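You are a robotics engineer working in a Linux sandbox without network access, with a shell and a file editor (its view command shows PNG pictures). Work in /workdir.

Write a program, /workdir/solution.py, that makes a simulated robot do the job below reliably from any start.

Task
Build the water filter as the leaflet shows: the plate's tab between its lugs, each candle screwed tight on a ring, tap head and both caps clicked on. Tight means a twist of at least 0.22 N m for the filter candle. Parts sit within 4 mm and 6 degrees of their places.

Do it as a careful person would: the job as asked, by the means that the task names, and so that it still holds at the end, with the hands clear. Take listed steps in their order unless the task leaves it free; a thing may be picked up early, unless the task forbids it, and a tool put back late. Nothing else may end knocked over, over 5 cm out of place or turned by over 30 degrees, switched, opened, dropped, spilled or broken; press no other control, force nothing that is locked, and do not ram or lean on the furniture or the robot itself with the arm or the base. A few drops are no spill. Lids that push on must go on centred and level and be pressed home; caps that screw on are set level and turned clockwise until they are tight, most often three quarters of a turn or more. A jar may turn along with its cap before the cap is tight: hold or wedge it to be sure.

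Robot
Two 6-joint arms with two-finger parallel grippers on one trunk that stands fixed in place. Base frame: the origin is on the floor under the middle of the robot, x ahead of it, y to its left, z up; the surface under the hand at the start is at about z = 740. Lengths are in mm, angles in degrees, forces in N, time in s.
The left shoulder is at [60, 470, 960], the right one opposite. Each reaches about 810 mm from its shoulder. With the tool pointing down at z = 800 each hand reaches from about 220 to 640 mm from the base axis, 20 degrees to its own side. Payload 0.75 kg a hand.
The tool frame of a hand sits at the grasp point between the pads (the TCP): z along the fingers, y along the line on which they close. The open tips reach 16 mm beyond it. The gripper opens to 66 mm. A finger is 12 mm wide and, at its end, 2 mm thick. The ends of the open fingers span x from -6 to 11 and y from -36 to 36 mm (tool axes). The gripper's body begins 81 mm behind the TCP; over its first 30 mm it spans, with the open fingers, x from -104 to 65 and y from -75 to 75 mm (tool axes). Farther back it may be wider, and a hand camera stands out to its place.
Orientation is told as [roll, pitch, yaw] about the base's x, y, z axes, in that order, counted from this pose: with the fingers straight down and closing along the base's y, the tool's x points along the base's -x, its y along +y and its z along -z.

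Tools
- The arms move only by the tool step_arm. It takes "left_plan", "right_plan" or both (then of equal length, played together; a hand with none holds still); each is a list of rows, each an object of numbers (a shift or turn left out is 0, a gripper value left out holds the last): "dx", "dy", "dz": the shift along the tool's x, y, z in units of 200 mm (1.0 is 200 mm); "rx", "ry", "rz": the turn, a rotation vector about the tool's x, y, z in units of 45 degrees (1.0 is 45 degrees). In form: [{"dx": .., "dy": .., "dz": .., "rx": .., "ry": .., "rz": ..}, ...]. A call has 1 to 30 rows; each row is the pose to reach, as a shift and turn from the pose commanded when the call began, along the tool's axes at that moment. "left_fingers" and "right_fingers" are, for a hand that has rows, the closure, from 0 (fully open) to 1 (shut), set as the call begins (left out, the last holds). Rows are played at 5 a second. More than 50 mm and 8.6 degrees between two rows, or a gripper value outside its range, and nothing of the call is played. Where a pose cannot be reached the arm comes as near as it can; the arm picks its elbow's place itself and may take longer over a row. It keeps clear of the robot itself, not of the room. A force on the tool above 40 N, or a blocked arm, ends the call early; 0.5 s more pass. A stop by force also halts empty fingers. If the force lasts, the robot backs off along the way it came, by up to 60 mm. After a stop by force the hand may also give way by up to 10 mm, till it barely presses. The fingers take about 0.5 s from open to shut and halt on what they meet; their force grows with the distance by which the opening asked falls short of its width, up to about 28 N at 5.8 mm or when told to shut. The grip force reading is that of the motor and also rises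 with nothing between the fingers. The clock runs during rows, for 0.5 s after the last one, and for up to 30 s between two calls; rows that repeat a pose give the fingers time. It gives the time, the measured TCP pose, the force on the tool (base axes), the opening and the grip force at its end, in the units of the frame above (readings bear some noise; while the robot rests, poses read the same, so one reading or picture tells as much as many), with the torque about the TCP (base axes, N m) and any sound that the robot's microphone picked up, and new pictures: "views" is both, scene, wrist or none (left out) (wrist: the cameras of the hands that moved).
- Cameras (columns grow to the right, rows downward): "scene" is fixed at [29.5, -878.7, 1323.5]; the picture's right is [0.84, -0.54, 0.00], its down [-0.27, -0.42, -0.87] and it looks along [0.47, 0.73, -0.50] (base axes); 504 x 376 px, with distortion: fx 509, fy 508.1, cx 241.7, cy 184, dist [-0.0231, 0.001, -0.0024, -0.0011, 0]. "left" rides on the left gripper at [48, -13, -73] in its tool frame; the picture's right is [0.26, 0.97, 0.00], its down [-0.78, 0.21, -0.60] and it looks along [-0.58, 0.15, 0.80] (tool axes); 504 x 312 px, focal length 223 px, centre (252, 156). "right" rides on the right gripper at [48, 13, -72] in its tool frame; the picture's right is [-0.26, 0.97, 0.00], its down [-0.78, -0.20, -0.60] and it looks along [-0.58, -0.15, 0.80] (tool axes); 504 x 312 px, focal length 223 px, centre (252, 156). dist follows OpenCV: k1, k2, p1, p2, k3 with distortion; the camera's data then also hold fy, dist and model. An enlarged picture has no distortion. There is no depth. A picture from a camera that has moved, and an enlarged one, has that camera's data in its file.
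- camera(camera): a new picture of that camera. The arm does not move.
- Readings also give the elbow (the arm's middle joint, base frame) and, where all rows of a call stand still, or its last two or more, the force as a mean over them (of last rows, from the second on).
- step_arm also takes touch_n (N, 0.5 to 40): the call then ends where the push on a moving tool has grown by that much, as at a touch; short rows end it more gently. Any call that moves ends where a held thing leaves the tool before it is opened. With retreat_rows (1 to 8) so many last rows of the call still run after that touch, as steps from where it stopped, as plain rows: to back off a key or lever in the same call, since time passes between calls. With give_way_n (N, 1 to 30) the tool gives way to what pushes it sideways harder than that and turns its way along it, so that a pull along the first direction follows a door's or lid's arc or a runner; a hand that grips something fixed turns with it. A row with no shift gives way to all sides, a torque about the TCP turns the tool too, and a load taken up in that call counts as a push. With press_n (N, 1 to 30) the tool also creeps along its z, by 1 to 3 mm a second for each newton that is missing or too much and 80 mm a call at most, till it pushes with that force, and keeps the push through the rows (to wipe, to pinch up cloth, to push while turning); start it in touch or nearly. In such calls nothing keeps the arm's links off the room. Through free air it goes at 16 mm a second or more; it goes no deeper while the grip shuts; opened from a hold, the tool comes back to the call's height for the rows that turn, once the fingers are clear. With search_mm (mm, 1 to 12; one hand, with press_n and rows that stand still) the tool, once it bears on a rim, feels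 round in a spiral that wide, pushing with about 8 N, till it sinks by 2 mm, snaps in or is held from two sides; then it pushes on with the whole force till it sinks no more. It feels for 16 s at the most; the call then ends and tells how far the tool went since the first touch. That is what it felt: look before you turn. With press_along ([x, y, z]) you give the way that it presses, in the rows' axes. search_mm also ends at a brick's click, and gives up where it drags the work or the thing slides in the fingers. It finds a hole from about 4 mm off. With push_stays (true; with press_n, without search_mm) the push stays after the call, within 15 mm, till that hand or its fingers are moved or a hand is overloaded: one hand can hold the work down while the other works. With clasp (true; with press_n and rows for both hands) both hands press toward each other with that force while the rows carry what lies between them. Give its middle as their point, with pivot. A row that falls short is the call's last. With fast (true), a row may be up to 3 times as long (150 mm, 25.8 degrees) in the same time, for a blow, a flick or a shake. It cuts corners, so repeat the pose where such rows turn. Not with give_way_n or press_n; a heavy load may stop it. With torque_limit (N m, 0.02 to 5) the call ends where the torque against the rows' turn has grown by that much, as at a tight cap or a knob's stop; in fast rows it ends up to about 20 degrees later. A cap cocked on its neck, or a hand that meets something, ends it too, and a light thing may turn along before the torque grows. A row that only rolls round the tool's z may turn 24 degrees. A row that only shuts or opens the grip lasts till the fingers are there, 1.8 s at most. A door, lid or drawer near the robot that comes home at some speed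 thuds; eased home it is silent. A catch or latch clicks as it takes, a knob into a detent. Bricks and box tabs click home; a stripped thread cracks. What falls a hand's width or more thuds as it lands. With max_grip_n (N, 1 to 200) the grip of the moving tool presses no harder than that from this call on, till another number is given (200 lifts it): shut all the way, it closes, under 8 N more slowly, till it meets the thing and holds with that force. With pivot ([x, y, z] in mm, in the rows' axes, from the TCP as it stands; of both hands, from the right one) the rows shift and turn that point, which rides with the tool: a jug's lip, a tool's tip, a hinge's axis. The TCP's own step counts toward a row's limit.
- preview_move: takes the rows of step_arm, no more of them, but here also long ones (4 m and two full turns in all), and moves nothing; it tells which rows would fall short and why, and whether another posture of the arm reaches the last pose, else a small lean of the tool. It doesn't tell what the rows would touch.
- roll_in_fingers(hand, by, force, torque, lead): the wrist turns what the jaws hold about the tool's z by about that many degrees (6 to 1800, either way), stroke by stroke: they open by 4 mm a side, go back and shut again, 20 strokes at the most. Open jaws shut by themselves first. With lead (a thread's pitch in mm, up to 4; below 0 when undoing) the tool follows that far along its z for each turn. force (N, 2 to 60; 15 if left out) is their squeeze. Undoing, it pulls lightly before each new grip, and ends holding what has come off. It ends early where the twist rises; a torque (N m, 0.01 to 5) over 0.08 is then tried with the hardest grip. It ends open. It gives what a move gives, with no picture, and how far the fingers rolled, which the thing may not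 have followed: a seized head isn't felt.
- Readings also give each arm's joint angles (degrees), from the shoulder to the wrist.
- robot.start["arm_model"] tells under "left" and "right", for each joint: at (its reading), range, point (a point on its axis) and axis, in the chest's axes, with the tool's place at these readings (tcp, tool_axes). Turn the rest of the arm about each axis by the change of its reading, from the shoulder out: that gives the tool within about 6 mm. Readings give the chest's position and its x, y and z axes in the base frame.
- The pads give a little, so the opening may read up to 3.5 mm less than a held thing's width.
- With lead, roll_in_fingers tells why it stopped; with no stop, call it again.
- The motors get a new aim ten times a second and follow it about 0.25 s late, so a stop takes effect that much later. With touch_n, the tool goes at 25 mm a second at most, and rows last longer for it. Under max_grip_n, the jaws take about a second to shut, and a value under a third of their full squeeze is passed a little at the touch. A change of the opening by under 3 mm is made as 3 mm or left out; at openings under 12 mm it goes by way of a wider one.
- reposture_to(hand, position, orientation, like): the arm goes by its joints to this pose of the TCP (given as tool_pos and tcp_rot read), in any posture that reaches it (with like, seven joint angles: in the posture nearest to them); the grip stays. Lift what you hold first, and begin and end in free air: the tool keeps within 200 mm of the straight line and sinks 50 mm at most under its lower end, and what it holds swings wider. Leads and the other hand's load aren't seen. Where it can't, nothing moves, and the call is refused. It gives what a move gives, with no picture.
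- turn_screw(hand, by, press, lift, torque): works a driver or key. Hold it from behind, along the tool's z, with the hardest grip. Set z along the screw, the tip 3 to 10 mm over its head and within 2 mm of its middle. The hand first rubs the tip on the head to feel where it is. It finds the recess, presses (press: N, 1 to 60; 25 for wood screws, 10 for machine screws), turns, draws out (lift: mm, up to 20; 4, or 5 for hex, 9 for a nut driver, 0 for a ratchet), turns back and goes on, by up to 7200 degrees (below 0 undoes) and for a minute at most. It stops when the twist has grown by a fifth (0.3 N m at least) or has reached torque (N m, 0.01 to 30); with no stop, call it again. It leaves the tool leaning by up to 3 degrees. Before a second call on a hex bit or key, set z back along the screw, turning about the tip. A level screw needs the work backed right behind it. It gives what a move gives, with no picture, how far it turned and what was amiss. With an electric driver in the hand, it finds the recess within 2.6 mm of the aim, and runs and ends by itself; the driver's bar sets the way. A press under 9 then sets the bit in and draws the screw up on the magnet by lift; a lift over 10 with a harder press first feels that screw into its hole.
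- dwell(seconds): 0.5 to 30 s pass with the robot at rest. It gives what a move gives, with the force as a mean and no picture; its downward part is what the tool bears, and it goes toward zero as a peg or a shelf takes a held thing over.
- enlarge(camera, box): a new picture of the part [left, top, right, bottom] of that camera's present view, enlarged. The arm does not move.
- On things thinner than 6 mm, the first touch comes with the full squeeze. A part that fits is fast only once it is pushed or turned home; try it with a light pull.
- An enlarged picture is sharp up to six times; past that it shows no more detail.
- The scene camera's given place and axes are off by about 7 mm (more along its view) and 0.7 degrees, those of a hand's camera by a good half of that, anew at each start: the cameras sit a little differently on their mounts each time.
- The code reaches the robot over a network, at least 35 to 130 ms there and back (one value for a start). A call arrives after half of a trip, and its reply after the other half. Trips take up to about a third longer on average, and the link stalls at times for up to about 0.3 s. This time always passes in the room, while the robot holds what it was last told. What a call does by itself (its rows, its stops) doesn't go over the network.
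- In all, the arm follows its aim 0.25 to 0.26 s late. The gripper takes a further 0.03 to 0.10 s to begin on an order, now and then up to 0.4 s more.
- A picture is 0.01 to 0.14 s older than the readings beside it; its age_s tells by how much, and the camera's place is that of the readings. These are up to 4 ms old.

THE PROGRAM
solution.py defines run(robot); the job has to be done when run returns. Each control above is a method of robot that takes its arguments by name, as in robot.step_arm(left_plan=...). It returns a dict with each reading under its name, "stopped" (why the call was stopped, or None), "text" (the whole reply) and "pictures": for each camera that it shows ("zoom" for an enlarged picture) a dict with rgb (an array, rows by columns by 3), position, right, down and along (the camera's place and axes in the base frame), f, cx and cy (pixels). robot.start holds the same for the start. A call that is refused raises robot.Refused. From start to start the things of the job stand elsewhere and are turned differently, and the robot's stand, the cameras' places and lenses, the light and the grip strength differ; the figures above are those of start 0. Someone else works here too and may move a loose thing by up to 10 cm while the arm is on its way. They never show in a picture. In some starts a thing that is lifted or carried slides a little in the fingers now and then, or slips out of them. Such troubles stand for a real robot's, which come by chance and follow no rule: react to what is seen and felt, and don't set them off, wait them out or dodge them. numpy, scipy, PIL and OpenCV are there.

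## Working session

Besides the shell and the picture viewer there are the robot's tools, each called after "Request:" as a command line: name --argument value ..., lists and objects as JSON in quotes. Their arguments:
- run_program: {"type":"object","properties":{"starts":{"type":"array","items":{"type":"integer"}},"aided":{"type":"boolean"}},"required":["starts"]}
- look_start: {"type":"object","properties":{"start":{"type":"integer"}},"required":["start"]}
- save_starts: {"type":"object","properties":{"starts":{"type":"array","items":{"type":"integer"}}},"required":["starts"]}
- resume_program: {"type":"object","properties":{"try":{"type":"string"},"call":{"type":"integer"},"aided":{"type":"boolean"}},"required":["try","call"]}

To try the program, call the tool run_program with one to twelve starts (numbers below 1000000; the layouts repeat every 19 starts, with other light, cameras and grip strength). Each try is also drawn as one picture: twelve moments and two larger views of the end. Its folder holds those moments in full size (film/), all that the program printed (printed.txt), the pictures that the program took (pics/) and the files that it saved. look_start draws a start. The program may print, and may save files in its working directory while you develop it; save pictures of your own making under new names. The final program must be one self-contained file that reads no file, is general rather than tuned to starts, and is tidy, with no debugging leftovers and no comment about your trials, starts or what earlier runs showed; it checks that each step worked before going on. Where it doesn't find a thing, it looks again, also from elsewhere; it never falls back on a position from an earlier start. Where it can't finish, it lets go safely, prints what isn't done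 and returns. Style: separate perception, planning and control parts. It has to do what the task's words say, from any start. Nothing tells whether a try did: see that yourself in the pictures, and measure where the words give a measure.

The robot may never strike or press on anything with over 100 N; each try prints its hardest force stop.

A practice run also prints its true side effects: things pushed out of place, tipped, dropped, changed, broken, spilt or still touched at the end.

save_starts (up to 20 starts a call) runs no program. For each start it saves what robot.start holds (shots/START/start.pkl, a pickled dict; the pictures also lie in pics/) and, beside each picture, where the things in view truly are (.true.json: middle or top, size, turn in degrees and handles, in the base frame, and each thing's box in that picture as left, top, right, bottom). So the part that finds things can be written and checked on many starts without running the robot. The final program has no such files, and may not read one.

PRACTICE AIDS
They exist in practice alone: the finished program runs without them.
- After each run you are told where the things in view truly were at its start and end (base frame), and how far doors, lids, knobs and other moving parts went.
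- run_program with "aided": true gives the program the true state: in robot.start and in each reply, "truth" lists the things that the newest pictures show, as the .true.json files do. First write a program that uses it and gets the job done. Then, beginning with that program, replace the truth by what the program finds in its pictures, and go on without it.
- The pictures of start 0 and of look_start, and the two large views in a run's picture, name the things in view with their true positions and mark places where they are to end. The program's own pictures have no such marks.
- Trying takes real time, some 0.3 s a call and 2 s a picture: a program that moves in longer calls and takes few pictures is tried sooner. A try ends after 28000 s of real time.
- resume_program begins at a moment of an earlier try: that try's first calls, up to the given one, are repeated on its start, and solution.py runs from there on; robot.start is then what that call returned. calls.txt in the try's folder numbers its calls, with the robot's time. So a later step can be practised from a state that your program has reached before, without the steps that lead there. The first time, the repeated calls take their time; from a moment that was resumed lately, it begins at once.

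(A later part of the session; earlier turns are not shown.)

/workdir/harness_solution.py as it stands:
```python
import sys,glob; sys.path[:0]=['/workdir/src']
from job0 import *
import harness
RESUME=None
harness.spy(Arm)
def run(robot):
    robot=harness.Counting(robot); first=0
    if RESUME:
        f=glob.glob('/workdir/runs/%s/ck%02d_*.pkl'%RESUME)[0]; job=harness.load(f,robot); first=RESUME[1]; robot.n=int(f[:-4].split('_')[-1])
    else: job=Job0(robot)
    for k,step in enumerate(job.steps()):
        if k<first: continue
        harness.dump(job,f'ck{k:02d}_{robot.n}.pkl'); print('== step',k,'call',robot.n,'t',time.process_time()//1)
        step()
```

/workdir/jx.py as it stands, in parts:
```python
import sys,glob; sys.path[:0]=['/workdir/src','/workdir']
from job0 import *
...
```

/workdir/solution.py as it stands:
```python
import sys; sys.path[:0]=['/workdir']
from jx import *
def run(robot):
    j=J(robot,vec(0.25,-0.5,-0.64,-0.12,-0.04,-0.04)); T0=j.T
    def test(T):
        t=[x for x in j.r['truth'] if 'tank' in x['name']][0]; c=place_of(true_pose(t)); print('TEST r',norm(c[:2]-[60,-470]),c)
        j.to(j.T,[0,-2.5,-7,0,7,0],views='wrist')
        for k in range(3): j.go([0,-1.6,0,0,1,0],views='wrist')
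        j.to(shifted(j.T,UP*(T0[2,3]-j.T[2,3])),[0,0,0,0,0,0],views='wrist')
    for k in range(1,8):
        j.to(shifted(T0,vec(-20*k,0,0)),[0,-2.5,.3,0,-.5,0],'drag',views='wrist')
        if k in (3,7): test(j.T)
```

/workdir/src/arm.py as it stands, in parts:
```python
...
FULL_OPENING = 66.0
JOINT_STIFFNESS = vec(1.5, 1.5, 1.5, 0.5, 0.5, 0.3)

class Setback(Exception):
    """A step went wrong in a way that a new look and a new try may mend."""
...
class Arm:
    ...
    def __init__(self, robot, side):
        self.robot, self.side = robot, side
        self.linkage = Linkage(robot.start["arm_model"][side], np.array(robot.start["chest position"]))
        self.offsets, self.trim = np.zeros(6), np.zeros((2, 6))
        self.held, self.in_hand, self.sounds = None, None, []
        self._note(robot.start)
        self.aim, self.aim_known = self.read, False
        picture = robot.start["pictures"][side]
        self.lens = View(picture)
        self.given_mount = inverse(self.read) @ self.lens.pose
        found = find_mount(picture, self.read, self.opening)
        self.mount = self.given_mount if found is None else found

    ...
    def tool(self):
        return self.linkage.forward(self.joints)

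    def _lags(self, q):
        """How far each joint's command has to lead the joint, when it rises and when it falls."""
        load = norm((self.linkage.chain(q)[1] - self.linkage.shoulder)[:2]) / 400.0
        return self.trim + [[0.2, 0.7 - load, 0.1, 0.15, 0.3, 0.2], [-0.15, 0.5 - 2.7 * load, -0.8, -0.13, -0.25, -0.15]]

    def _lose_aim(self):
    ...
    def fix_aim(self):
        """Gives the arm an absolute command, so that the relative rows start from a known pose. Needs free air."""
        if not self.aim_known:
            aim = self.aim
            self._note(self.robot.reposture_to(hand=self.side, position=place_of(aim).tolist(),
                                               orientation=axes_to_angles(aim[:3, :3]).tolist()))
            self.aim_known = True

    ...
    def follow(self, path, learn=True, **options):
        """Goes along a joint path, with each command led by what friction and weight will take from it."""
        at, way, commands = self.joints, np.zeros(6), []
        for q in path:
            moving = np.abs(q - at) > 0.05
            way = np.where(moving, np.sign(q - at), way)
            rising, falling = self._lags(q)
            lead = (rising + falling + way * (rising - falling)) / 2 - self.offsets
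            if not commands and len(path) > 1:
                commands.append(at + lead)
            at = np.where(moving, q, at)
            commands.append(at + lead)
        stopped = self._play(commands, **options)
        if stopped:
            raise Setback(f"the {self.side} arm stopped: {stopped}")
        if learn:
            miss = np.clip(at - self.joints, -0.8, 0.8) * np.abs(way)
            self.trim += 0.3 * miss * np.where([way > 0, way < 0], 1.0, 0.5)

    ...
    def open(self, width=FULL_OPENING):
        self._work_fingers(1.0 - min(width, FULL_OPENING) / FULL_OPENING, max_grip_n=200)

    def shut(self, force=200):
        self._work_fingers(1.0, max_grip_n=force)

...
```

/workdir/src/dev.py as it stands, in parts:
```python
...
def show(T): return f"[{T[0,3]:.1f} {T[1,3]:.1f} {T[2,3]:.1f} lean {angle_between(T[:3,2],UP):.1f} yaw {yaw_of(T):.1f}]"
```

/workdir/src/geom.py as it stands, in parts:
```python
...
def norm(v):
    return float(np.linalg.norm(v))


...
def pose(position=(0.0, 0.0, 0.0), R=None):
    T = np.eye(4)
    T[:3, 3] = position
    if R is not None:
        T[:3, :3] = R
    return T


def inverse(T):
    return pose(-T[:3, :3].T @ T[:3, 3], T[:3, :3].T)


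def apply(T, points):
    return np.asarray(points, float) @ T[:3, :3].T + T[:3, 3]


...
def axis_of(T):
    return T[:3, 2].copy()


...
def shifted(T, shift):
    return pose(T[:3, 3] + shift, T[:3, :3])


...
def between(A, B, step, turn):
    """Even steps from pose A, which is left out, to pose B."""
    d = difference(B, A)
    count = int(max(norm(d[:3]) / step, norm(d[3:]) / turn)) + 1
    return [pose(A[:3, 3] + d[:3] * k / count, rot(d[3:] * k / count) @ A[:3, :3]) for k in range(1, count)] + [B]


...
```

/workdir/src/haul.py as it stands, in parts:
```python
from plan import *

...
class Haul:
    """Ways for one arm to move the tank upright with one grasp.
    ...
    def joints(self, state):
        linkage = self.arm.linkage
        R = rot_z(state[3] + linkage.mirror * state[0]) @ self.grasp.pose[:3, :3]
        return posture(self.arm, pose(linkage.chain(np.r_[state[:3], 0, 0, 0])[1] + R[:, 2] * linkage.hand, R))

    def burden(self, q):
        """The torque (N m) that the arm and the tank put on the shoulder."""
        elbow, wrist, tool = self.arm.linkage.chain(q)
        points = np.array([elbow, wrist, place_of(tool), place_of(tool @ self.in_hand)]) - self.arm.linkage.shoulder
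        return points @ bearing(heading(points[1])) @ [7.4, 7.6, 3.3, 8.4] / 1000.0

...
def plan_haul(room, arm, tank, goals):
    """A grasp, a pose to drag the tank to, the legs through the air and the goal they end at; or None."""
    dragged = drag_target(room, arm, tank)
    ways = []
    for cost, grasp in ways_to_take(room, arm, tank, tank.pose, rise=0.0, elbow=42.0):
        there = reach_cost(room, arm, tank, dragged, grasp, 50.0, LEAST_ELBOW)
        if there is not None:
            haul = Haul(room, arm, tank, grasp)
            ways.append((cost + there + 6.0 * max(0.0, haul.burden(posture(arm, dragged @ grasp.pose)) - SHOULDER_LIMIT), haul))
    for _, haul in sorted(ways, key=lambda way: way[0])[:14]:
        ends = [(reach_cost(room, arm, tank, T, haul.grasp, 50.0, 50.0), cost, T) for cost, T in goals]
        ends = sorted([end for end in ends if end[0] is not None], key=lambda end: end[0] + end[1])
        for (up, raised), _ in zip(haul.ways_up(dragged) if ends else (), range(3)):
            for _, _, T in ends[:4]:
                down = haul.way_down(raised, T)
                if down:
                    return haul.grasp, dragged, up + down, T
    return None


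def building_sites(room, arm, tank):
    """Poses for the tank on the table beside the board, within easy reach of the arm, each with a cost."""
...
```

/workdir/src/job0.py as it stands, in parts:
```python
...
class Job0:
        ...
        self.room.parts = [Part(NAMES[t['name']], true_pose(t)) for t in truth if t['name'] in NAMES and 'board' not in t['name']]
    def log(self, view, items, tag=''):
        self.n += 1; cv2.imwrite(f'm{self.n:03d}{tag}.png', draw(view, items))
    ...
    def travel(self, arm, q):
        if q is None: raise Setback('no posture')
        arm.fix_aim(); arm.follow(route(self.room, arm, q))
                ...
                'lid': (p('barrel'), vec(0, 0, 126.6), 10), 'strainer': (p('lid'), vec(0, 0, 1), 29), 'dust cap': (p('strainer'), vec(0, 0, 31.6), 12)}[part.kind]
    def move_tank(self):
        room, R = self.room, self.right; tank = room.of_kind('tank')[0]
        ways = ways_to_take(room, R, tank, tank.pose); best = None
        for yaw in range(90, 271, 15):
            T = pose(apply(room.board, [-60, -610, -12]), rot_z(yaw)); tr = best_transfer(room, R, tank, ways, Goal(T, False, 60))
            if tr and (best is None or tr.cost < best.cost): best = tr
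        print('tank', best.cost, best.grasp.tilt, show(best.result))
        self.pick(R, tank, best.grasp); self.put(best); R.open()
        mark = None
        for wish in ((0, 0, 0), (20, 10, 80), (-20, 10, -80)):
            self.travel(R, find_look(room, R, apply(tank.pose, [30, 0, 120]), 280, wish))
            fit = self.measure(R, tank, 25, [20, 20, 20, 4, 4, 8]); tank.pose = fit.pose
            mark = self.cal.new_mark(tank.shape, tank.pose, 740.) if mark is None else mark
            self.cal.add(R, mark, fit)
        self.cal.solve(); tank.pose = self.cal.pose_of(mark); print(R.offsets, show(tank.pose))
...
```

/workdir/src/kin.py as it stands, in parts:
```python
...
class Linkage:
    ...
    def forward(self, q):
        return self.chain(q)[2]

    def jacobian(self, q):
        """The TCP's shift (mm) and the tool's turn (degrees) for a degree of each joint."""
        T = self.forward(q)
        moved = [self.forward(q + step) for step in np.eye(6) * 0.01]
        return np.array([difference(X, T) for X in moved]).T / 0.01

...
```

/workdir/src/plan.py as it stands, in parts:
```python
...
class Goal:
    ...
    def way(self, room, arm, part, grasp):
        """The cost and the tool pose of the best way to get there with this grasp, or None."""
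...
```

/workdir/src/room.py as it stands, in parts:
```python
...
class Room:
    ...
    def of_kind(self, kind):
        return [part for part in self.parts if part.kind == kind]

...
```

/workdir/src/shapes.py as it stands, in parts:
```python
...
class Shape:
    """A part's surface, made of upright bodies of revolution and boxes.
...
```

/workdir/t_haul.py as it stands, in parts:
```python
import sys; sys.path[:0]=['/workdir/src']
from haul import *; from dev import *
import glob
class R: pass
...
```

```bash
cd /workdir; python3 - <<'E'
s=open('src/arm.py').read()
s=s.replace("""        return self.trim + [[0.2, 0.7 - load, 0.1, 0.15, 0.3, 0.2], [-0.15, 0.5 - 2.7 * load, -0.8, -0.13, -0.25, -0.15]]
""","""        bare = self.trim + [[0.2, 0.7 - load, 0.1, 0.15, 0.3, 0.2], [-0.15, 0.5 - 2.7 * load, -0.8, -0.13, -0.25, -0.15]]
        return bare + self.lead_for(q, UP * self.weight)

    def lead_for(self, q, force):
        \"\"\"How far the joints' commands have to lead for the TCP to exert a force.\"\"\"
        return np.degrees(self.linkage.jacobian(q)[:3].T @ force) / 1000.0 / JOINT_STIFFNESS if force.any() else 0.0
""")
s=s.replace("JOINT_STIFFNESS = vec(1.5, 1.5, 1.5, 0.5, 0.5, 0.3)","JOINT_STIFFNESS = vec(2.0, 2.8, 5.0, 1.0, 1.0, 0.3)")
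s=s.replace("self.held, self.in_hand, self.sounds = None, None, []","self.held, self.in_hand, self.weight, self.sounds = None, None, 0.0, []")
s=s.replace("""            rising, falling = self._lags(q)
            lead = (rising + falling + way * (rising - falling)) / 2 - self.offsets
""","""            rising, falling = self._lags(q)
            side = way.copy()
            if self.weight > 5.0:
                side[1:3] = np.where(way[1:3] == 0, 0.6 * way[2:0:-1], way[1:3])
            lead = (rising + falling + side * (rising - falling)) / 2 - self.offsets
""")
s=s.replace("""            aim = self.aim
            self._note""","""            aim = self.linkage.forward(self.readings + self._lags(self.joints).mean(0))
            self.aim = aim
            self._note""")
open('src/arm.py','w').write(s)
s=open('src/haul.py').read()
s=s.replace("6.0 * max(0.0, haul.burden","25.0 * max(0.0, haul.burden").replace("[:14]:","[:30]:")
open('src/haul.py','w').write(s)
s=open('src/job0.py').read()
s=s.replace("from plan import *","from haul import *\nfrom fr import tau2")
a=s.index("    def move_tank(self):"); b=s.index("        mark = None")
s=s[:a]+'''    def rep(self, arm, tag, haul=None):
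        t=[x for x in self.robot.camera(camera=arm.side)['truth'] if 'tank' in x['name']]; T=arm.tool@arm.in_hand
        print('  ',tag,'q',arm.joints.round(1),'F %.0f'%norm(arm.force),'B %.1f'%haul.burden(arm.joints),'nominal',apply(T,[38.5,0,96.5]).round(),[(x['centre'],x['tilt']) for x in t],'w',arm.opening)
    def push_on(self, arm, path, **o):
        for _ in range(4):
            try: return arm.follow(path, learn=False, **o)
            except Setback as e:
                print('   ',e); arm.fix_aim(); k=int(np.argmin([np.abs(q-arm.joints).max() for q in path])); path=path[min(k+1,len(path)-1):]
        raise Setback('stuck')
    def haul(self, arm, tank, goals):
        room = self.room; plan = plan_haul(room, arm, tank, goals)
        if not plan: return False
        grasp, dragged, legs, goal = plan; print('haul', arm.side, grasp.tilt, show(dragged), show(goal)); haul=Haul(room,arm,tank,grasp)
        T = tank.pose @ grasp.pose; back = shifted(T, -axis_of(T) * 70)
        self.travel(arm, arm.linkage.inverse(back)); arm.open(grasp.opening)
        self.push_on(arm,[arm.linkage.inverse(X) for X in between(arm.tool,T,10,6)]); arm.shut(); arm.held, arm.in_hand = tank, inverse(arm.tool) @ tank.pose
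        self.rep(arm,'grip',haul)
        self.push_on(arm,[arm.linkage.inverse(X) for X in between(arm.tool,dragged@grasp.pose,8,6)]); self.rep(arm,'drag',haul)
        arm.weight = 8.4
        for leg in legs:
            leg=[q.copy() for q in leg]
            if np.ptp([q[1] for q in leg])<.01 and abs(leg[0][1]-arm.joints[1])<2:
                for q in leg: q[1]=arm.joints[1]
            self.push_on(arm,leg); self.rep(arm,'leg miss %s'%(arm.joints-leg[-1]).round(1),haul)
        self.push_on(arm,[arm.linkage.inverse(X) for X in between(arm.tool,shifted(goal@grasp.pose,UP*10),5,6)]); self.rep(arm,'low',haul)
        arm.weight=0.; self.push_on(arm,[arm.linkage.inverse(X) for X in between(arm.tool,goal@grasp.pose,4,6)]); self.rep(arm,'down',haul)
        arm.open(grasp.opening); self.rep(arm,'open',haul); arm.held=None; tank.pose=goal
        self.push_on(arm,[arm.linkage.inverse(X) for X in between(arm.tool,shifted(arm.tool,-axis_of(arm.tool)*70),12,6)]); arm.open()
        return True
    def move_tank(self):
        room, R = self.room, self.right; tank = room.of_kind('tank')[0]
        self.haul(R, tank, building_sites(room, R, tank))
'''+s[b:]
s=s.replace("""    def log(self""","""        for y in (-116,-186,-256): self.room.fixtures.append((Shape([("",(0,0),[(7,0),(7,16),(0,16)])]),self.room.board@pose([-54,y,0])))
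        self.room.fixtures.append((Shape([("",(0,0),[(20,0),(20,13),(0,13)])]),self.room.board@pose([-111,94,0])))
    def log(self""",1)
open('src/job0.py','w').write(s)
s=open('harness_solution.py').read().replace("sys.path[:0]=['/workdir/src']","sys.path[:0]=['/workdir/src','/workdir']").replace("        step()","        if k>=LAST: break\n        step()").replace("RESUME=None","RESUME=None; LAST=2")
open('solution.py','w').write(s); open('harness_solution.py','w').write(s)
E
python3 t_haul.py 18 6 15 16 2
```

```text
18 right tilt 52 r 728>667 [-29.   1.] q [ 43.  50.  53. -26.  29.  33.] swung [ 51.  36.  55.  52.  94. -94.] to [ -30. -630.] yaw 90 1.1 s
6 right tilt 45 r 672>642 [-16.  -6.] q [ 51.  38.  71. -32.  33.  45.] swung [ 53.  32.  57.  45.  93. -92.] to [  20. -630.] yaw -105 5.5 s
15 left tilt 15 r 622>548 [-20.  10.] q [ 35.  39.  61. -12.  70.  51.] swung [41. 24. 74.  2. 67. -7.] to [10.  0.] yaw 180 1.0 s
15 left tilt 0 r 577>547 [-13.  19.] q [40. 31. 73. -0. 75. 90.] swung [40. 26. 70. -0. 84. 30.] to [10.  0.] yaw 180 3.4 s
15 left tilt 0 r 577>547 [-13.  19.] q [40. 31. 73. -0. 75. 90.] swung [40. 26. 70. -0. 84. 30.] to [10.  0.] yaw 180 6.1 s
16 left tilt -30 r 645>564 [-30.   4.] q [  39.   37.   68.  -26.   56. -122.] swung [ 46.  22.  80. -31.  76. -89.] to [10.  0.] yaw -165 0.8 s
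16 left tilt -30 r 598>566 [-30.   1.] q [  42.   28.   84.  -28.   50. -118.] swung [ 45.  22.  80. -30.  82. -79.] to [10.  0.] yaw -165 3.7 s
16 left tilt -30 r 598>566 [-30.   1.] q [  42.   28.   84.  -28.   50. -118.] swung [ 45.  22.  80. -30.  82. -79.] to [10.  0.] yaw -165 6.3 s
2 left tilt -30 r 676>599 [-20.   8.] q [  35.   45.   55.  -24.   61. -126.] swung [ 40.  28.  70. -24.  99. -54.] to [-130.  -30.] yaw -150 0.8 s
2 right tilt 52 r 645>645 [-130.  -30.] q [ 58.  32.  85. -62.  34.  83.] swung [ 65.  32.  76. -40. 106. 129.] to [-120. -630.] yaw 90 3.8 s
```

Request:
run_program --starts '[18]' --aided true

```text
start 18: the program ran to its end; ended at 194 s after 87 calls; force stops 0; side effects: none; picture: runs/023_start18/film.png
truly, at the start (base frame, mm): filter tank middle [531.0, 52.0, 848.0], turned -93.0 degrees; candle plate middle [580.0, 255.0, 780.0], turned -93.0 degrees; sealing ring middle [439.0, -58.0, 762.0], turned -93.0 degrees; sealing ring middle [435.0, -128.0, 762.0], turned -93.0 degrees; sealing ring middle [432.0, -198.0, 762.0], turned -93.0 degrees; filter barrel middle [569.0, -165.0, 819.0], turned -93.0 degrees; filter lid middle [435.0, 387.0, 766.0], turned -93.0 degrees; strainer cup middle [584.0, 451.0, 773.0], turned 51.0 degrees; filter candle middle [620.0, -322.0, 776.0], turned -74.0 degrees; filter candle middle [530.0, -301.0, 776.0], turned 38.0 degrees; filter candle middle [411.0, -312.0, 803.0], turned -93.0 degrees; dust cap middle [393.0, 244.0, 760.0], turned -93.0 degrees; tap head middle [394.0, 154.0, 766.0], turned -93.0 degrees; vent cap middle [367.0, -90.0, 761.0], turned -93.0 degrees; black work board middle [499.0, 54.0, 754.0], turned -93.0 degrees
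truly, at the end (base frame, mm): filter tank middle [421.0, -540.0, 837.0], turned -175.0 degrees; candle plate middle [580.0, 255.0, 780.0], turned -93.0 degrees; sealing ring middle [438.0, -59.0, 762.0], turned -89.0 degrees; sealing ring middle [435.0, -128.0, 762.0], turned -93.0 degrees; sealing ring middle [432.0, -198.0, 762.0], turned -93.0 degrees; filter barrel middle [569.0, -165.0, 819.0], turned -93.0 degrees; filter lid middle [435.0, 387.0, 766.0], turned -93.0 degrees; strainer cup middle [584.0, 451.0, 773.0], turned 51.0 degrees; filter candle middle [633.0, -318.0, 776.0], turned 16.0 degrees; filter candle middle [521.0, -290.0, 776.0], turned 128.0 degrees; filter candle middle [411.0, -312.0, 803.0], turned -93.0 degrees; dust cap middle [393.0, 244.0, 760.0], turned -93.0 degrees; tap head middle [394.0, 154.0, 766.0], turned -93.0 degrees; vent cap middle [367.0, -90.0, 761.0], turned -93.0 degrees
ean 0.0 yaw 177.0]; strainer [584.0 451.0 752.0 lean 0.0 yaw -39.0]; candle [620.0 -305.1 751.0 lean 0.0 yaw -164.5]; candle [510.3 -313.4 751.0 lean 0.0 yaw -47.8]; candle [416.6 -306.7 752.0 lean 0.0 yaw 177.2]; dust cap [390.9 249.2 752.0 lean 0.0 yaw 177.8]; tap head [394.0 154.0 752.0 lean 0.0 yaw 177.0]; vent cap [370.9 -86.0 752.0 lean 0.0 yaw 176.7]; == step 1 call 53 t 17.0
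haul right 52 [478.2 51.6 752.0 lean 0.0 yaw 178.0] [436.1 -573.6 740.0 lean 0.0 yaw 90.0]
   grip q [ 43.5  51.   50.  -23.7  30.3  29.9] F 22 B 14.8 nominal [529.  59. 848.] [([516.0, 41.0, 849.0], 0)] w 5.2
   drag q [ 48.5  36.   77.9 -48.7  22.8  58.7] F 31 B 13.2 nominal [456.  41. 849.] [([443.0, 27.0, 852.0], 2)] w 5.0
   leg miss [ 0.3  0.4  0.6 -0.5 -0.7 -0.8] q [ 50.   36.4  54.6 -25.8  42.2  32.1] F 19 B 13.7 nominal [458.  71. 963.] [([465.0, 52.0, 943.0], 13)] w 3.9
   leg miss [-0.1 -0.1 -0.8 -0.1  0.  -0.8] q [ 49.6  36.2  53.3  51.6  96.5 -96. ] F 16 B 10.9 nominal [251. -85. 971.] [([257.0, -78.0, 950.0], 13)] w 3.9
   leg miss [ 0.1 -0.7  0.1  0.1 -0.1 -1. ] q [ 49.8  28.3  54.1  52.6 100.7 -90.6] F 26 B 10.1 nominal [ 228. -108. 1037.] [([234.0, -101.0, 1016.0], 13)] w 3.9
   leg miss [-0.1 -0.7  0.2 -0.2 -0.3 -1.1] q [ 49.6  10.3  54.3  56.6 111.  -75.5] F 15 B 7.4 nominal [ 160. -191. 1174.] [([164.0, -184.0, 1154.0], 13)] w 3.9
   leg miss [ 0.6  0.8 -0.2 -0.3  0.4 -0.9] q [ -2.5 -30.1 140.6 -57.   52.5  85.6] F 16 B 4.3 nominal [ 380. -535.  945.] [([360.0, -547.0, 922.0], 13)] w 3.8
   leg miss [-0.3 -0.5 -0.2 -0.3  0.  -1.7] q [ -3.4 -11.5 140.6 -73.8  43.5 109.4] F 8 B 6.0 nominal [ 433. -541.  880.] [([413.0, -551.0, 859.0], 11)] w 3.5
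   low q [ -3.9  -7.2 142.5 -82.2  42.5 121. ] F 17 B 6.3 nominal [ 439. -548.  861.] [([421.0, -548.0, 849.0], 6)] w 4.0
   down q [ -3.9  -4.5 143.6 -84.6  41.6 126.7] F 20 B 6.4 nominal [ 438. -546.  845.] [([420.0, -540.0, 839.0], 2)] w 4.6
   open q [ -3.2  -3.9 144.1 -84.3  40.9 125.7] F 6 B 6.3 nominal [ 433. -537.  836.] [([424.0, -540.0, 837.0], 0)] w 35.6
  m23 tank 0.46/0.94 [434.2 -568.8 742.9 lean 0.7 yaw 92.2] d [-1.9  4.8  2.9  0.3 -0.6  2.2] sd 0.31 0.30 0.61 0.23 0.21
  m24 tank 0.62/0.78 [432.4 -570.7 742.2 lean 0.2 yaw 95.1] d [-1.8 -1.9 -0.6 -0.4  0.4  2.9] sd 0.37 0.48 0.75 0.29 0.23
  m25 tank 0.60/0.91 [432.9 -568.9 742.5 lean 0.7 yaw 95.1] d [ 0.4  1.7  0.2  0.6 -0.2 -0. ] sd 0.32 0.24 0.48 0.21 0.18
[ 0.1 -0.5  0.4  2.2 -1.9  2.6] [430.1 -570.1 740.0 lean 0.0 yaw 94.4]
== step 2 call 87 t 22.0
```

```bash
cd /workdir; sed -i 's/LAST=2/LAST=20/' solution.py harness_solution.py
```

```text
(no output)
```

Request:
run_program --starts '[13]' --aided true

```text
start 13: the program ran to its end; ended at 1291 s after 776 calls; force stops 0; side effects: none; picture: runs/024_start13/film.png
truly, at the start (base frame, mm): filter tank middle [468.0, -68.0, 848.0], turned -91.0 degrees; candle plate middle [511.0, 136.0, 780.0], turned -91.0 degrees; sealing ring middle [379.0, -182.0, 762.0], turned -91.0 degrees; sealing ring middle [378.0, -252.0, 762.0], turned -91.0 degrees; sealing ring middle [377.0, -322.0, 762.0], turned -91.0 degrees; filter barrel middle [531.0, -261.0, 819.0], turned -87.0 degrees; filter lid middle [362.0, 264.0, 766.0], turned -91.0 degrees; strainer cup middle [499.0, 323.0, 773.0], turned -55.0 degrees; filter candle middle [550.0, -440.0, 803.0], turned -91.0 degrees; filter candle middle [455.0,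 -438.0, 803.0], turned -91.0 degrees; filter candle middle [360.0, -437.0, 803.0], turned -91.0 degrees; dust cap middle [325.0, 119.0, 760.0], turned -91.0 degrees; tap head middle [328.0, 29.0, 766.0], turned -91.0 degrees; vent cap middle [289.0, -221.0, 761.0], turned 57.0 degrees; black work board middle [436.0, -68.0, 754.0], turned -91.0 degrees
truly, at the end (base frame, mm): filter tank middle [384.0, -668.0, 836.0], turned 153.0 degrees; candle plate middle [370.0, -697.0, 944.0], turned 153.0 degrees; filter barrel middle [364.0, -703.0, 1006.0], turned 163.0 degrees; filter lid middle [362.0, -704.0, 1085.0], turned -160.0 degrees; strainer cup middle [362.0, -703.0, 1093.0], turned 125.0 degrees; filter candle middle [340.0, -666.0, 994.0], turned 78.0 degrees; filter candle middle [344.0, -746.0, 994.0], turned 57.0 degrees; filter candle middle [411.0, -703.0, 993.0], turned -52.0 degrees; dust cap middle [360.0, -700.0, 1111.0], turned 171.0 degrees; tap head middle [424.0, -589.0, 868.0], turned 94.0 degrees
0] d [ 0.6  0.2 -4.3  0.3 -0.8  0.1] sd 0.11 0.15 0.20 0.53 0.66
  in hand [2.0 -0.3 53.0 lean 179.7 yaw 90.4]
  m138 strainer 0.59/0.90 [374.2 -707.4 1070.3 lean 10.3 yaw 64.1] d [ 1.4  0.1 -1.6 -0.  -0.9  0.1] sd 0.22 0.20 0.28 0.53 0.67
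  seated [0.9 -1.0 -0.7 lean 0.9 yaw 0.0]
  truth [('lid', [363.0, -706.0, 1086.0], [1054.0, 1118.0], 10), ('strainer', [363.0, -705.0, 1094.0], [1068.0, 1119.0], 10)]
== step 14 call 710 t 78.0
direct dust cap 21.7 (('top', 2.5), 30)
  m139 dust cap 0.71/1.00 [323.3 123.1 754.3 lean 0.5 yaw 178.8] d [-2.3  1.   2.3  0.4  0.2  0. ] sd 0.22 0.25 0.27 0.36 0.39
  m140 dust cap 0.69/1.00 [323.6 122.9 754.2 lean 0.5 yaw 178.8] d [ 0.3 -0.1 -0.1  0.1 -0.  -0. ] sd 0.15 0.18 0.20 0.26 0.27
  at grasp [ 0.3  1.   2.1  0.3 -0.1  0.1] [1.5 4.7 3.9]
  grip 54.1 of 56.0
  lifted [-0.5  1.3  4.3  0.4 -0.3  0.1] [ 1.4  3.1 -7.9] 54.1
  m141 dust cap 0.77/0.73 [322.9 122.0 797.6 lean 0.9 yaw 178.4] d [ 1.2 -0.4  0.1 -0.1  0.2 -0. ] sd 0.15 0.17 0.15 0.23 0.23
  in hand [7.6 0.1 20.1 lean 149.7 yaw 64.0]
  m142 dust cap 0.69/0.73 [368.3 -704.4 1131.2 lean 9.3 yaw 79.0] d [-0.   0.  -0.   0.   0.1 -0. ] sd 0.16 0.18 0.12 0.42 0.59
  in hand [7.7 0.1 20.1 lean 149.6 yaw 64.0]
  m143 strainer 0.62/0.61 [374.0 -707.5 1071.5 lean 10.5 yaw 64.2] d [-0.2 -0.1  1.2 -0.1 -0.2  0.1] sd 0.15 0.17 0.20 0.28 0.32
  m144 strainer 0.54/0.42 [373.9 -707.4 1072.1 lean 10.4 yaw 64.2] d [-0.1  0.1  0.6  0.   0.1 -0. ] sd 0.23 0.27 0.35 0.36 0.35
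  m145 dust cap 0.71/0.73 [368.1 -699.0 1119.1 lean 10.1 yaw 78.7] d [ 0.  -0.1 -0.   0.   0.  -0. ] sd 0.16 0.19 0.11 0.49 0.59
  in hand [7.6 0.0 20.2 lean 149.6 yaw 64.0]
  descend 14.1:13.9(1.5)/-5 12.6:12.0(0.5)/-0 11.1:9.8(0.7)/0 9.6:10.5(1.8)/-1 8.1:5.9(1.0)/-1 6.6:6.2(0.8)/-1 5.1:3.4(0.2)/1 3.6:3.9(0.7)/-1 2.1:2.1(0.9)/2 0.6:2.2(0.8)/-4 -0.9:1.9(0.9)/4 -2.4:1.3(2.0)/3 -3.9:1.0(2.1)/8 -5.4:0.3(2.6)/9 -6.9:0.4(3.6)/11 -8.4:0.3(3.4)/9 -9.9:0.3(3.3)/14 -11.4:-0.2(4.3)/15 -12.9:-0.1(3.9)/12 -14.4:-0.2(3.8)/18 -15.9:-0.6(5.0)/19 -17.4:-0.7(4.6)/17
  m146 dust cap 0.64/0.70 [373.5 -705.6 1103.6 lean 9.0 yaw 78.7] d [-0.8  0.7  0.2  2.6  3.3 -0.2] sd 0.21 0.22 0.11 0.43 0.55
  in hand [8.2 0.0 19.3 lean 145.4 yaw 64.9]
  m147 dust cap 0.58/1.00 [368.6 -699.0 1102.7 lean 8.7 yaw 64.2] d [-1.9  3.8 -0.5  0.8  1.9 -0.2] sd 0.19 0.18 0.31 0.65 0.77
  seated [2.7 3.4 31.9 lean 2.0 yaw -0.0]
  truth [('strainer', [362.0, -703.0, 1093.0], [1067.0, 1118.0], 9), ('dust cap', [360.0, -700.0, 1111.0], [1097.0, 1125.0], 9)]
```

```bash
cd /workdir; awk '/== step 1 /{p=1} /== step 8 /{p=0} p' runs/024_start13/printed.txt | cut -c1-420 | sed 's/ sd .*//' | tail -n +2
```

```text
haul right 0 [418.2 -72.3 752.0 lean 0.0 yaw 179.1] [364.8 -706.9 740.0 lean 0.0 yaw 60.0]
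   grip q [ 42.8  36.9  63.7  -0.3  79.1 -85.5] F 6 B 12.5 nominal [469. -65. 848.] [([467.0, -69.0, 848.0], 0)] w 2.0
   drag q [ 49.3  23.5  86.3  -0.2  69.8 -78.6] F 24 B 10.8 nominal [384. -74. 849.] [([379.0, -75.0, 849.0], 0)] w 1.4
   leg miss [ 0.2 -0.   0.4 -0.  -0.1  0. ] q [ 50.1  23.5  73.5  -0.   83.1 -79.2] F 17 B 11.0 nominal [386. -58. 914.] [([379.0, -60.0, 913.0], 2)] w 1.5
   leg miss [ 0.  -0.1 -0.3 -0.4  0.4  0.2] q [  49.9   23.4   72.8   -0.4   83.5 -124. ] F 17 B 11.0 nominal [347. -57. 918.] [([341.0, -63.0, 916.0], 2)] w 1.5
   leg miss [ 0.  -0.   0.3 -0.3  0.2 -0. ] q [  49.9   16.6   73.5   -0.3   90.4 -124.2] F 15 B 10.1 nominal [326. -82. 968.] [([319.0, -87.0, 966.0], 3)] w 1.5
   leg miss [-0.3 -0.2 -0.5 -0.2 -0.3 -0.2] q [  49.6   -1.5   72.6   -0.2  107.9 -124.4] F 15 B 7.5 nominal [ 262. -159. 1098.] [([254.0, -162.0, 1096.0], 2)] w 1.5
   leg miss [ 0.2  0.  -0.2  0.3  0.4  0.3] q [-28.  -19.9 113.9   0.3  86.2 -37.9] F 15 B 4.9 nominal [ 316. -632.  980.] [([311.0, -630.0, 978.0], 3)] w 1.5
   leg miss [-0.4 -0.4  0.2  0.2  0.1 -0. ] q [-28.6  -0.3 114.3   0.2  66.  -38.3] F 3 B 7.2 nominal [ 384. -673.  878.] [([380.0, -672.0, 877.0], 2)] w 1.5
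   low q [-28.5   2.3 117.3   0.1  60.1 -38.3] F 3 B 7.4 nominal [ 386. -674.  849.] [([381.0, -671.0, 848.0], 2)] w 1.5
   down q [-27.8   3.6 118.5   0.   58.2 -37.6] F 11 B 7.4 nominal [ 385. -669.  835.] [([381.0, -669.0, 837.0], 0)] w 1.4
   open q [-27.8   3.6 118.5   0.1  58.2 -37.5] F 5 B 7.4 nominal [ 385. -669.  835.] [([381.0, -669.0, 837.0], 0)] w 36.4
  m23 tank 0.49/0.95 [369.6 -704.1 740.1 lean 0.7 yaw 63.0] d [ 4.7  2.8  0.1 -0.5  0.4  3. ]
  m24 tank 0.63/0.72 [369.5 -703.7 739.6 lean 0.8 yaw 64.9] d [-0.   0.4 -0.5  0.1  0.3  1.9]
  m25 tank 0.59/0.83 [368.8 -704.6 739.6 lean 0.7 yaw 64.9] d [-0.7 -0.9  0.  -0.1 -0.2 -0. ]
[ 0.4  0.2  0.   0.  -1.8  1.2] [370.5 -703.0 740.0 lean 0.0 yaw 64.4]
== step 2 call 90 t 23.0
direct tap head 20.9 (('top', 13.5), 10)
  m26 tap head 0.65/1.00 [328.0 33.1 753.3 lean 0.4 yaw 179.0] d [ 0.   4.1  1.3  0.4 -0.1  0. ]
  m27 tap head 0.60/1.00 [328.1 33.3 752.8 lean 0.6 yaw 179.0] d [ 0.1  0.2 -0.5  0.2 -0.1 -0. ]
  at grasp [ 0.3  0.1 -0.  -0.   0.1 -0.1] [ -9.6 -17.5   4. ]
  grip 27.4 of 29.4
  lifted [ 1.9  0.4  2.1  0.2 -0.3 -0.2] [-0.7 -2.4 -7.9] 27.4
  m28 tap head 0.62/0.63 [326.0 31.6 795.6 lean 0.3 yaw 179.2] d [ 0.6  1.2  0.2  0.3  0.1 -0. ]
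  in hand [6.8 -0.1 30.0 lean 169.9 yaw 60.4]
  m29 tap head 0.62/0.64 [426.2 -588.7 889.3 lean 0.4 yaw 4.6] d [-0.   0.  -0.1  0.   0.1  0. ]
  in hand [6.8 -0.1 30.1 lean 169.9 yaw 60.3]
  m30 tank 0.60/0.48 [371.7 -702.7 739.0 lean 0.2 yaw 64.9] d [ 1.2  0.2 -1.  -0.1  0.2  0.4]
  m31 tank 0.59/0.35 [371.7 -702.6 738.9 lean 0.3 yaw 64.9] d [-0.   0.2 -0.1 -0.   0.1  0. ]
  m32 tap head 0.60/0.64 [426.7 -587.8 870.4 lean 0.3 yaw 4.6] d [-0.1  0.  -0.1  0.1  0.1  0. ]
  in hand [6.8 -0.2 30.2 lean 169.8 yaw 60.3]
  descend 15.7:14.4(0.0)/-4 14.2:14.2(0.0)/-7 12.7:12.7(0.6)/-1 11.2:10.9(0.3)/0 9.7:9.9(0.1)/-2 8.2:8.8(0.3)/2 6.7:8.3(0.3)/3 5.2:6.9(0.1)/3 3.7:6.2(0.3)/5 2.2:5.7(0.2)/7 0.7:5.4(0.0)/8 -0.8:5.2(0.1)/10 -2.3:4.4(0.1)/12 -3.8:3.9(0.2)/15 -5.3:0.3(0.3)/12 -6.8:0.1(0.4)/16 -8.3:-0.1(0.5)/19 -9.8:-0.2(0.7)/19 -11.3:-0.1(0.8)/23 -12.8:-0.3(0.9)/25 -14.3:-1.2(0.8)/26 -15.8:-1.7(0.8)/26 -17.3:-1.9(0.8)/25
  m33 tap head 0.66/0.61 [427.6 -588.1 851.4 lean 0.6 yaw 4.5] d [-0.5 -0.1  2.1  0.1  1.4 -0. ]
  in hand [6.2 -0.6 28.2 lean 170.2 yaw 60.1]
  m34 tap head 0.55/1.00 [427.6 -586.9 851.5 lean 0.1 yaw 64.9] d [ 1.2 -0.1  0.3  0.1 -0.2  0. ]
  seated [128.0 -1.1 113.1 lean 0.2 yaw 0.0]
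  truth [('tank', [381.0, -669.0, 837.0], [740.0, 933.0], 0), ('tap head', [420.0, -588.0, 868.0], [854.0, 882.0], 0)]
== step 3 call 145 t 26.0
ferry plate 7.7 (('top', 27.0), 20) [305.7 -85.7 752.0 lean 0.0 yaw 135.0]
  m35 plate 0.71/0.82 [519.7 141.3 751.0 lean 0.5 yaw 179.2] d [-0.2  0.5 -1.   0.4  0.2  0.3]
  at grasp [ 0.5 -0.2  0.2  0.   0.1  0.2] [ 17.8 -12.3  -7.1]
  grip 13.3 of 13.4
  lifted [-1.   0.7 -4.5  0.1  0.4  0.1] [ -1.8   1.6 -12.2] 13.3
  m36 plate 0.60/0.17 [521.7 142.0 796.7 lean 0.4 yaw 179.3] d [ 0.2 -0.6  1.  -0.1 -0.6  0.4]
  in hand [16.2 0.0 40.9 lean 160.6 yaw -31.6]
  m37 plate 0.60/0.17 [306.7 -85.0 790.6 lean 0.1 yaw 134.9] d [ 0.1 -0.1  0.  -0.2 -0.1 -0.1]
  in hand [16.0 0.1 40.9 lean 160.8 yaw -31.4]
  descend 6.5:7.6(0.3)/-1 4.5:5.5(0.3)/0 2.5:4.9(0.2)/0 0.5:3.4(1.4)/-1 -1.5:0.3(0.4)/-2 -3.5:0.0(0.5)/0 -5.5:-0.3(1.9)/7
direct plate 0.4 (('top', 27.0), 0)
  m38 plate 0.73/0.87 [305.6 -86.5 753.1 lean 0.5 yaw 135.3] d [-0.1 -0.8  1.1  0.2  0.4  0.3]
  at grasp [-0.3  0.3 -0.8 -0.  -0.   0.1] [0.9 0.1 4.1]
  grip 13.3 of 13.4
  lifted [-1.4 -0.4 -1.6 -0.3  0.1  0.1] [ -0.4  -2.4 -11.2] 13.3
  m39 plate 0.68/0.35 [303.9 -86.3 797.4 lean 0.6 yaw 135.4] d [ 0.4  0.6 -0.4  0.  -0.2  0.1]
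  in hand [2.3 0.0 42.7 lean 179.9 yaw 90.0]
  m40 plate 0.61/0.35 [371.5 -702.7 950.8 lean 0.4 yaw 64.9] d [ 0.  -0.  -0.   0.1  0.1  0. ]
  in hand [2.3 -0.0 42.7 lean 180.0 yaw 90.0]
  m41 tank 0.60/0.06 [371.3 -703.5 739.2 lean 0.3 yaw 64.9] d [-0.4 -0.9  0.3  0.   0.1 -0. ]
  m42 plate 0.59/0.35 [372.3 -703.3 932.4 lean 0.4 yaw 65.1] d [ 0. -0. -0. -0. -0. -0.]
  in hand [2.3 -0.0 42.7 lean 180.0 yaw 90.0]
  descend 14.1:13.8(0.2)/1 12.6:12.1(0.1)/-8 11.1:10.5(0.2)/-0 9.6:9.0(0.6)/-7 8.1:8.3(1.0)/-1 6.6:6.2(0.8)/4 5.1:6.0(0.7)/1 3.6:4.9(0.1)/4 2.1:4.2(0.1)/7
  m43 plate 0.51/0.36 [373.7 -703.2 918.0 lean 1.6 yaw 64.4] d [ 1.   0.3 -0.6  1.1 -1.3 -0.5]
  in hand [1.6 0.7 43.3 lean 178.3 yaw 90.5]
  m44 plate 0.65/0.94 [373.2 -702.4 919.0 lean 2.2 yaw 64.6] d [ 0.9  0.8  4.4  1.9 -1.5 -0.3]
  seated [1.1 -0.5 179.8 lean 2.5 yaw -0.3]
  truth [('tank', [381.0, -669.0, 837.0], [740.0, 933.0], 0), ('plate', [369.0, -697.0, 949.0], [915.0, 982.0], 3)]
== step 4 call 208 t 40.0
direct vent cap 7.0 (('top', 2.5), 0)
  m45 vent cap 0.59/1.00 [291.3 -217.4 751.9 lean 0.4 yaw -32.8] d [ 0.1  0.  -0.1  0.3 -0.2  0. ]
  m46 vent cap 0.57/1.00 [291.3 -217.6 751.8 lean 0.5 yaw -32.8] d [ 0.  -0.2 -0.1  0.1 -0.1 -0. ]
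  at grasp [-0.4 -0.4 -0.2 -0.3  0.2  0.1] [-8.1 -8.8  4. ]
  grip 20.6 of 22.0
  lifted [ 0.4  0.1  0.5 -0.3  0.1 -0.1] [-1.  -2.7 -9.4] 20.6
  m47 vent cap 0.50/0.57 [292.3 -216.6 798.2 lean 0.9 yaw -32.9] d [ 1.2  0.8 -0.1  0.2 -0.2 -0. ]
  in hand [2.0 -0.1 18.8 lean 179.5 yaw -104.9]
  m48 vent cap 0.62/0.57 [373.6 -701.9 1001.4 lean 2.1 yaw -115.3] d [ 0.  -0.1 -0.3  0.1  0.2 -0. ]
  in hand [2.0 -0.1 19.0 lean 179.7 yaw -104.8]
  m49 plate 0.57/0.49 [373.5 -702.2 919.1 lean 2.3 yaw 64.7] d [0.3 0.2 0.2 0.2 0.  0.1]
  m50 plate 0.62/0.41 [373.4 -702.3 919.2 lean 2.3 yaw 64.7] d [-0.1 -0.2  0.1 -0.1  0.   0. ]
  m51 vent cap 0.64/0.57 [372.2 -704.7 982.5 lean 2.3 yaw -115.6] d [ 0.  0.  0. -0. -0. -0.]
  in hand [2.0 -0.1 19.0 lean 179.7 yaw -104.8]
  descend 15.7:16.6(0.4)/-4 14.2:13.7(0.5)/1 12.7:12.7(0.6)/-7 11.2:11.0(0.1)/-1 9.7:10.6(0.5)/-1 8.2:7.9(0.7)/-1 6.7:6.2(0.2)/-2 5.2:4.9(0.7)/1 3.7:3.5(0.4)/1 2.2:3.4(0.2)/-2 0.7:2.6(1.2)/2 -0.8:2.5(1.1)/6 -2.3:2.3(1.4)/12 -3.8:2.2(1.9)/15 -5.3:2.3(1.9)/17 -6.8:2.2(1.9)/17 -8.3:2.0(2.0)/19 -9.8:0.9(2.2)/16 -11.3:0.6(2.4)/22 -12.8:0.5(2.4)/23 -14.3:0.5(2.6)/24 -15.8:0.4(2.7)/26
  m52 vent cap 0.67/0.51 [374.7 -705.9 963.9 lean 1.9 yaw -115.6] d [-0.7  0.3  1.7  1.3  2.5  0.1]
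  in hand [2.7 -0.2 17.3 lean 177.4 yaw -104.8]
  m53 vent cap 0.55/1.00 [374.0 -705.0 965.1 lean 2.2 yaw 64.7] d [ 1.4 -1.2  2.9 -0.1  0.   0. ]
  seated [-0.3 -1.8 45.9 lean 0.1 yaw 0.0]
  truth [('plate', [370.0, -697.0, 949.0], [915.0, 983.0], 3), ('vent cap', [366.0, -707.0, 975.0], [965.0, 985.0], 3)]
== step 5 call 260 t 44.0
direct ring 14.3 (('top', 0.3), 0)
  m54 ring 0.69/0.87 [381.8 -178.3 759.1 lean 0.2 yaw 179.0] d [ 2.8  3.7 -0.9  0.2 -0.   0. ]
  m55 ring 0.68/0.87 [381.8 -178.2 758.8 lean 0.5 yaw 179.0] d [ 0.   0.1 -0.3  0.2 -0.1  0. ]
  at grasp [-0.4  0.5 -0.2  0.1 -0.2  0. ] [3.2 2.3 3.9]
  grip 33.5 of 34.0
  lifted [ 0.7  0.2  0.9  0.2 -0.1  0. ] [-3.  -1.5 -8.1] 33.5
  m56 ring 0.55/0.80 [382.1 -178.8 807.9 lean 0.7 yaw 179.0] d [-0.4 -0.4  0.9 -0.9  0.7  0. ]
  in hand [3.3 -0.0 13.6 lean 178.6 yaw 135.0]
  m57 ring 0.60/0.80 [346.7 -664.0 982.8 lean 3.0 yaw 4.6] d [-0.1  0.1  0.3  0.9  0.7 -0. ]
  in hand [3.3 -0.0 13.3 lean 177.9 yaw 135.1]
  m58 plate 0.69/0.48 [374.1 -702.5 918.8 lean 2.4 yaw 64.6] d [ 0.7 -0.2 -0.4  0.4  0.7 -0.1]
  m59 plate 0.67/0.47 [374.3 -702.9 918.8 lean 2.4 yaw 64.5] d [ 0.2 -0.4  0.  -0.   0.1 -0.1]
  m60 ring 0.57/0.81 [348.2 -667.1 965.6 lean 2.3 yaw 4.5] d [ 0.  -0.  -0.1 -0.2 -0.3 -0.1]
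  in hand [3.3 -0.0 13.4 lean 178.1 yaw 135.1]
  descend 22.2:22.9(0.2)/-5 20.7:20.4(0.7)/-0 19.2:18.5(0.9)/-3 17.7:17.7(0.5)/-5 16.2:17.7(0.8)/1 14.7:14.3(0.4)/-1 13.2:12.6(0.4)/-4 11.7:11.0(0.6)/-1 10.2:9.9(1.0)/-2 8.7:8.0(1.3)/-1 7.2:7.3(1.0)/-2 5.7:4.8(0.7)/-2 4.2:4.2(0.8)/-5 2.7:4.0(0.4)/-7 1.2:2.1(0.8)/2
  m61 ring 0.63/0.66 [348.0 -666.4 939.2 lean 1.7 yaw 4.5] d [ 0.  -0.1 -0.2 -0.5 -0.5 -0. ]
  in hand [3.2 -0.1 13.6 lean 178.4 yaw 135.1]
  m62 ring 0.65/0.76 [349.6 -661.5 936.2 lean 2.2 yaw 64.5] d [ 1.5  4.2 -1.2 -0.7 -1.1 -0.1]
  seated [27.4 40.3 15.9 lean 1.3 yaw -0.0]
  truth [('plate', [371.0, -694.0, 949.0], [915.0, 982.0], 3), ('ring', [342.0, -662.0, 940.0], [937.0, 944.0], 3), ('ring', [378.0, -252.0, 762.0], [760.0, 765.0], 0), ('ring', [377.0, -322.0, 762.0], [760.0, 765.0], 0)]
== step 6 call 305 t 47.0
direct ring 16.7 (('top', 0.3), -10)
  m63 ring 0.77/0.88 [381.6 -248.2 758.3 lean 0.2 yaw 179.0] d [ 3.6  3.8 -1.7  0.2 -0.1  0. ]
  m64 ring 0.65/0.88 [381.4 -248.6 758.6 lean 0.3 yaw 179.0] d [-0.2 -0.4  0.3  0.  -0.1  0. ]
  at grasp [ 0.2 -0.4 -0.9  0.  -0.  -0. ] [2.5 4.  5.1]
  grip 33.5 of 34.0
  lifted [ 0.4 -0.5  1.   0.1 -0.3 -0.4] [-1.6 -3.  -9.1] 33.5
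  m65 ring 0.58/0.81 [380.4 -249.0 807.9 lean 1.5 yaw 178.8] d [-0.3 -0.2  0.6 -1.5  1.1 -0. ]
  in hand [2.0 -0.0 14.3 lean 170.0 yaw 134.3]
  m66 ring 0.61/0.81 [355.6 -744.5 978.8 lean 4.4 yaw -24.9] d [ 0.   0.   0.2  1.7  0.4 -0. ]
  in hand [2.1 -0.0 14.1 lean 171.7 yaw 134.5]
  m67 plate 0.62/0.29 [374.9 -699.8 918.8 lean 2.6 yaw 63.7] d [ 0.5  3.1 -0.1  0.1 -0.6 -0.8]
  m68 plate 0.56/0.28 [374.9 -699.7 918.9 lean 2.6 yaw 63.2] d [ 0.1  0.1  0.2 -0.  -0.1 -0.5]
  m69 ring 0.63/0.81 [354.0 -744.0 959.7 lean 1.2 yaw -25.4] d [-0.  -0.1 -0.2 -1.8 -0.  -0. ]
  in hand [1.9 -0.0 14.3 lean 170.1 yaw 134.4]
  descend 20.9:21.5(0.3)/-3 19.4:18.4(0.4)/0 17.9:16.9(0.3)/-6 16.4:16.0(0.2)/-2 14.9:14.6(0.3)/-1 13.4:11.5(0.8)/-2 11.9:11.2(1.2)/-9 10.4:11.0(0.5)/-6 8.9:10.2(0.6)/-1 7.4:8.3(0.4)/-0 5.9:4.7(0.7)/-0 4.4:4.3(0.6)/-9 2.9:3.8(0.6)/-2 1.4:3.3(1.0)/0
  m70 ring 0.70/0.64 [354.8 -743.3 936.8 lean 2.5 yaw -25.6] d [-0.  -0.1 -0.3 -0.9 -0.7 -0.2]
  in hand [1.8 -0.1 14.5 lean 169.0 yaw 134.4]
  m71 ring 0.67/0.83 [354.2 -743.0 933.2 lean 2.1 yaw 63.2] d [ 0.3 -1.5 -0.8 -0.7 -0.2 -0. ]
  seated [-47.3 -1.0 16.5 lean 0.7 yaw -0.0]
  truth [('plate', [370.0, -694.0, 949.0], [915.0, 982.0], 3), ('ring', [342.0, -663.0, 940.0], [937.0, 944.0], 3), ('ring', [346.0, -744.0, 937.0], [934.0, 941.0], 3), ('ring', [377.0, -322.0, 762.0], [760.0, 765.0], 0)]
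== step 7 call 354 t 51.0
direct ring 16.8 (('top', 0.3), 0)
  m72 ring 0.75/0.86 [380.9 -318.9 758.0 lean 0.2 yaw 179.0] d [ 3.9  3.1 -2.   0.1  0.1 -0. ]
  m73 ring 0.71/0.86 [381.0 -319.0 758.2 lean 0.3 yaw 179.0] d [ 0.2 -0.   0.3  0.2 -0.1 -0. ]
  at grasp [-0.4  0.1 -0.6 -0.1  0.1 -0. ] [-5.7 -3.2  2.9]
  grip 32.0 of 34.0
  lifted [-0.3  0.6  1.1 -0.2  0.3  0.1] [-3.  -0.8 -9.7] 32.0
  m74 ring 0.64/0.81 [382.4 -320.1 806.6 lean 1.8 yaw 179.0] d [ 0.3 -0.3  0.9 -1.4 -1.2 -0.1]
  in hand [5.3 0.1 14.5 lean 178.0 yaw 165.2]
  m75 ring 0.60/0.81 [420.9 -697.5 981.8 lean 3.1 yaw -27.0] d [-0.   0.   0.1  0.6  0.  -0.1]
  in hand [5.4 0.1 14.4 lean 177.5 yaw 165.2]
  m76 plate 0.59/0.33 [374.6 -699.5 919.2 lean 2.3 yaw 63.6] d [-0.4  0.2  0.3 -0.3  0.   0.4]
  m77 plate 0.61/0.31 [374.9 -699.5 919.0 lean 2.3 yaw 63.8] d [ 0.3 -0.  -0.2 -0.1 -0.1  0.1]
  m78 ring 0.59/0.81 [420.0 -698.9 962.3 lean 2.8 yaw -27.0] d [ 0.1 -0.1 -0.3 -0.2 -1.  -0. ]
  in hand [5.3 0.1 14.7 lean 177.8 yaw 165.2]
  descend 20.4:19.9(0.6)/-8 18.9:20.3(1.2)/-4 17.4:16.6(0.1)/-0 15.9:14.5(1.1)/-9 14.4:13.5(0.4)/-1 12.9:12.0(1.3)/-6 11.4:11.4(0.5)/-9 9.9:10.9(0.4)/-2 8.4:7.7(0.6)/-0 6.9:7.4(0.6)/-1 5.4:4.3(0.2)/-0 3.9:3.0(0.6)/-10 2.4:3.3(0.7)/-5
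  m79 ring 0.65/0.66 [421.4 -697.4 940.7 lean 2.0 yaw -27.1] d [-0.1  0.   0.2 -0.   0.5 -0. ]
  in hand [5.4 0.1 14.5 lean 177.8 yaw 165.2]
  m80 ring 0.68/0.83 [421.3 -697.9 936.3 lean 2.2 yaw 63.8] d [ 0.8 -0.8 -0.9 -0.2 -0.2 -0. ]
  seated [22.6 -41.0 16.3 lean 0.3 yaw -0.0]
  truth [('plate', [371.0, -694.0, 949.0], [915.0, 982.0], 3), ('ring', [342.0, -663.0, 940.0], [937.0, 944.0], 3), ('ring', [346.0, -744.0, 937.0], [934.0, 941.0], 3), ('ring', [413.0, -699.0, 941.0], [937.0, 944.0], 3)]
```

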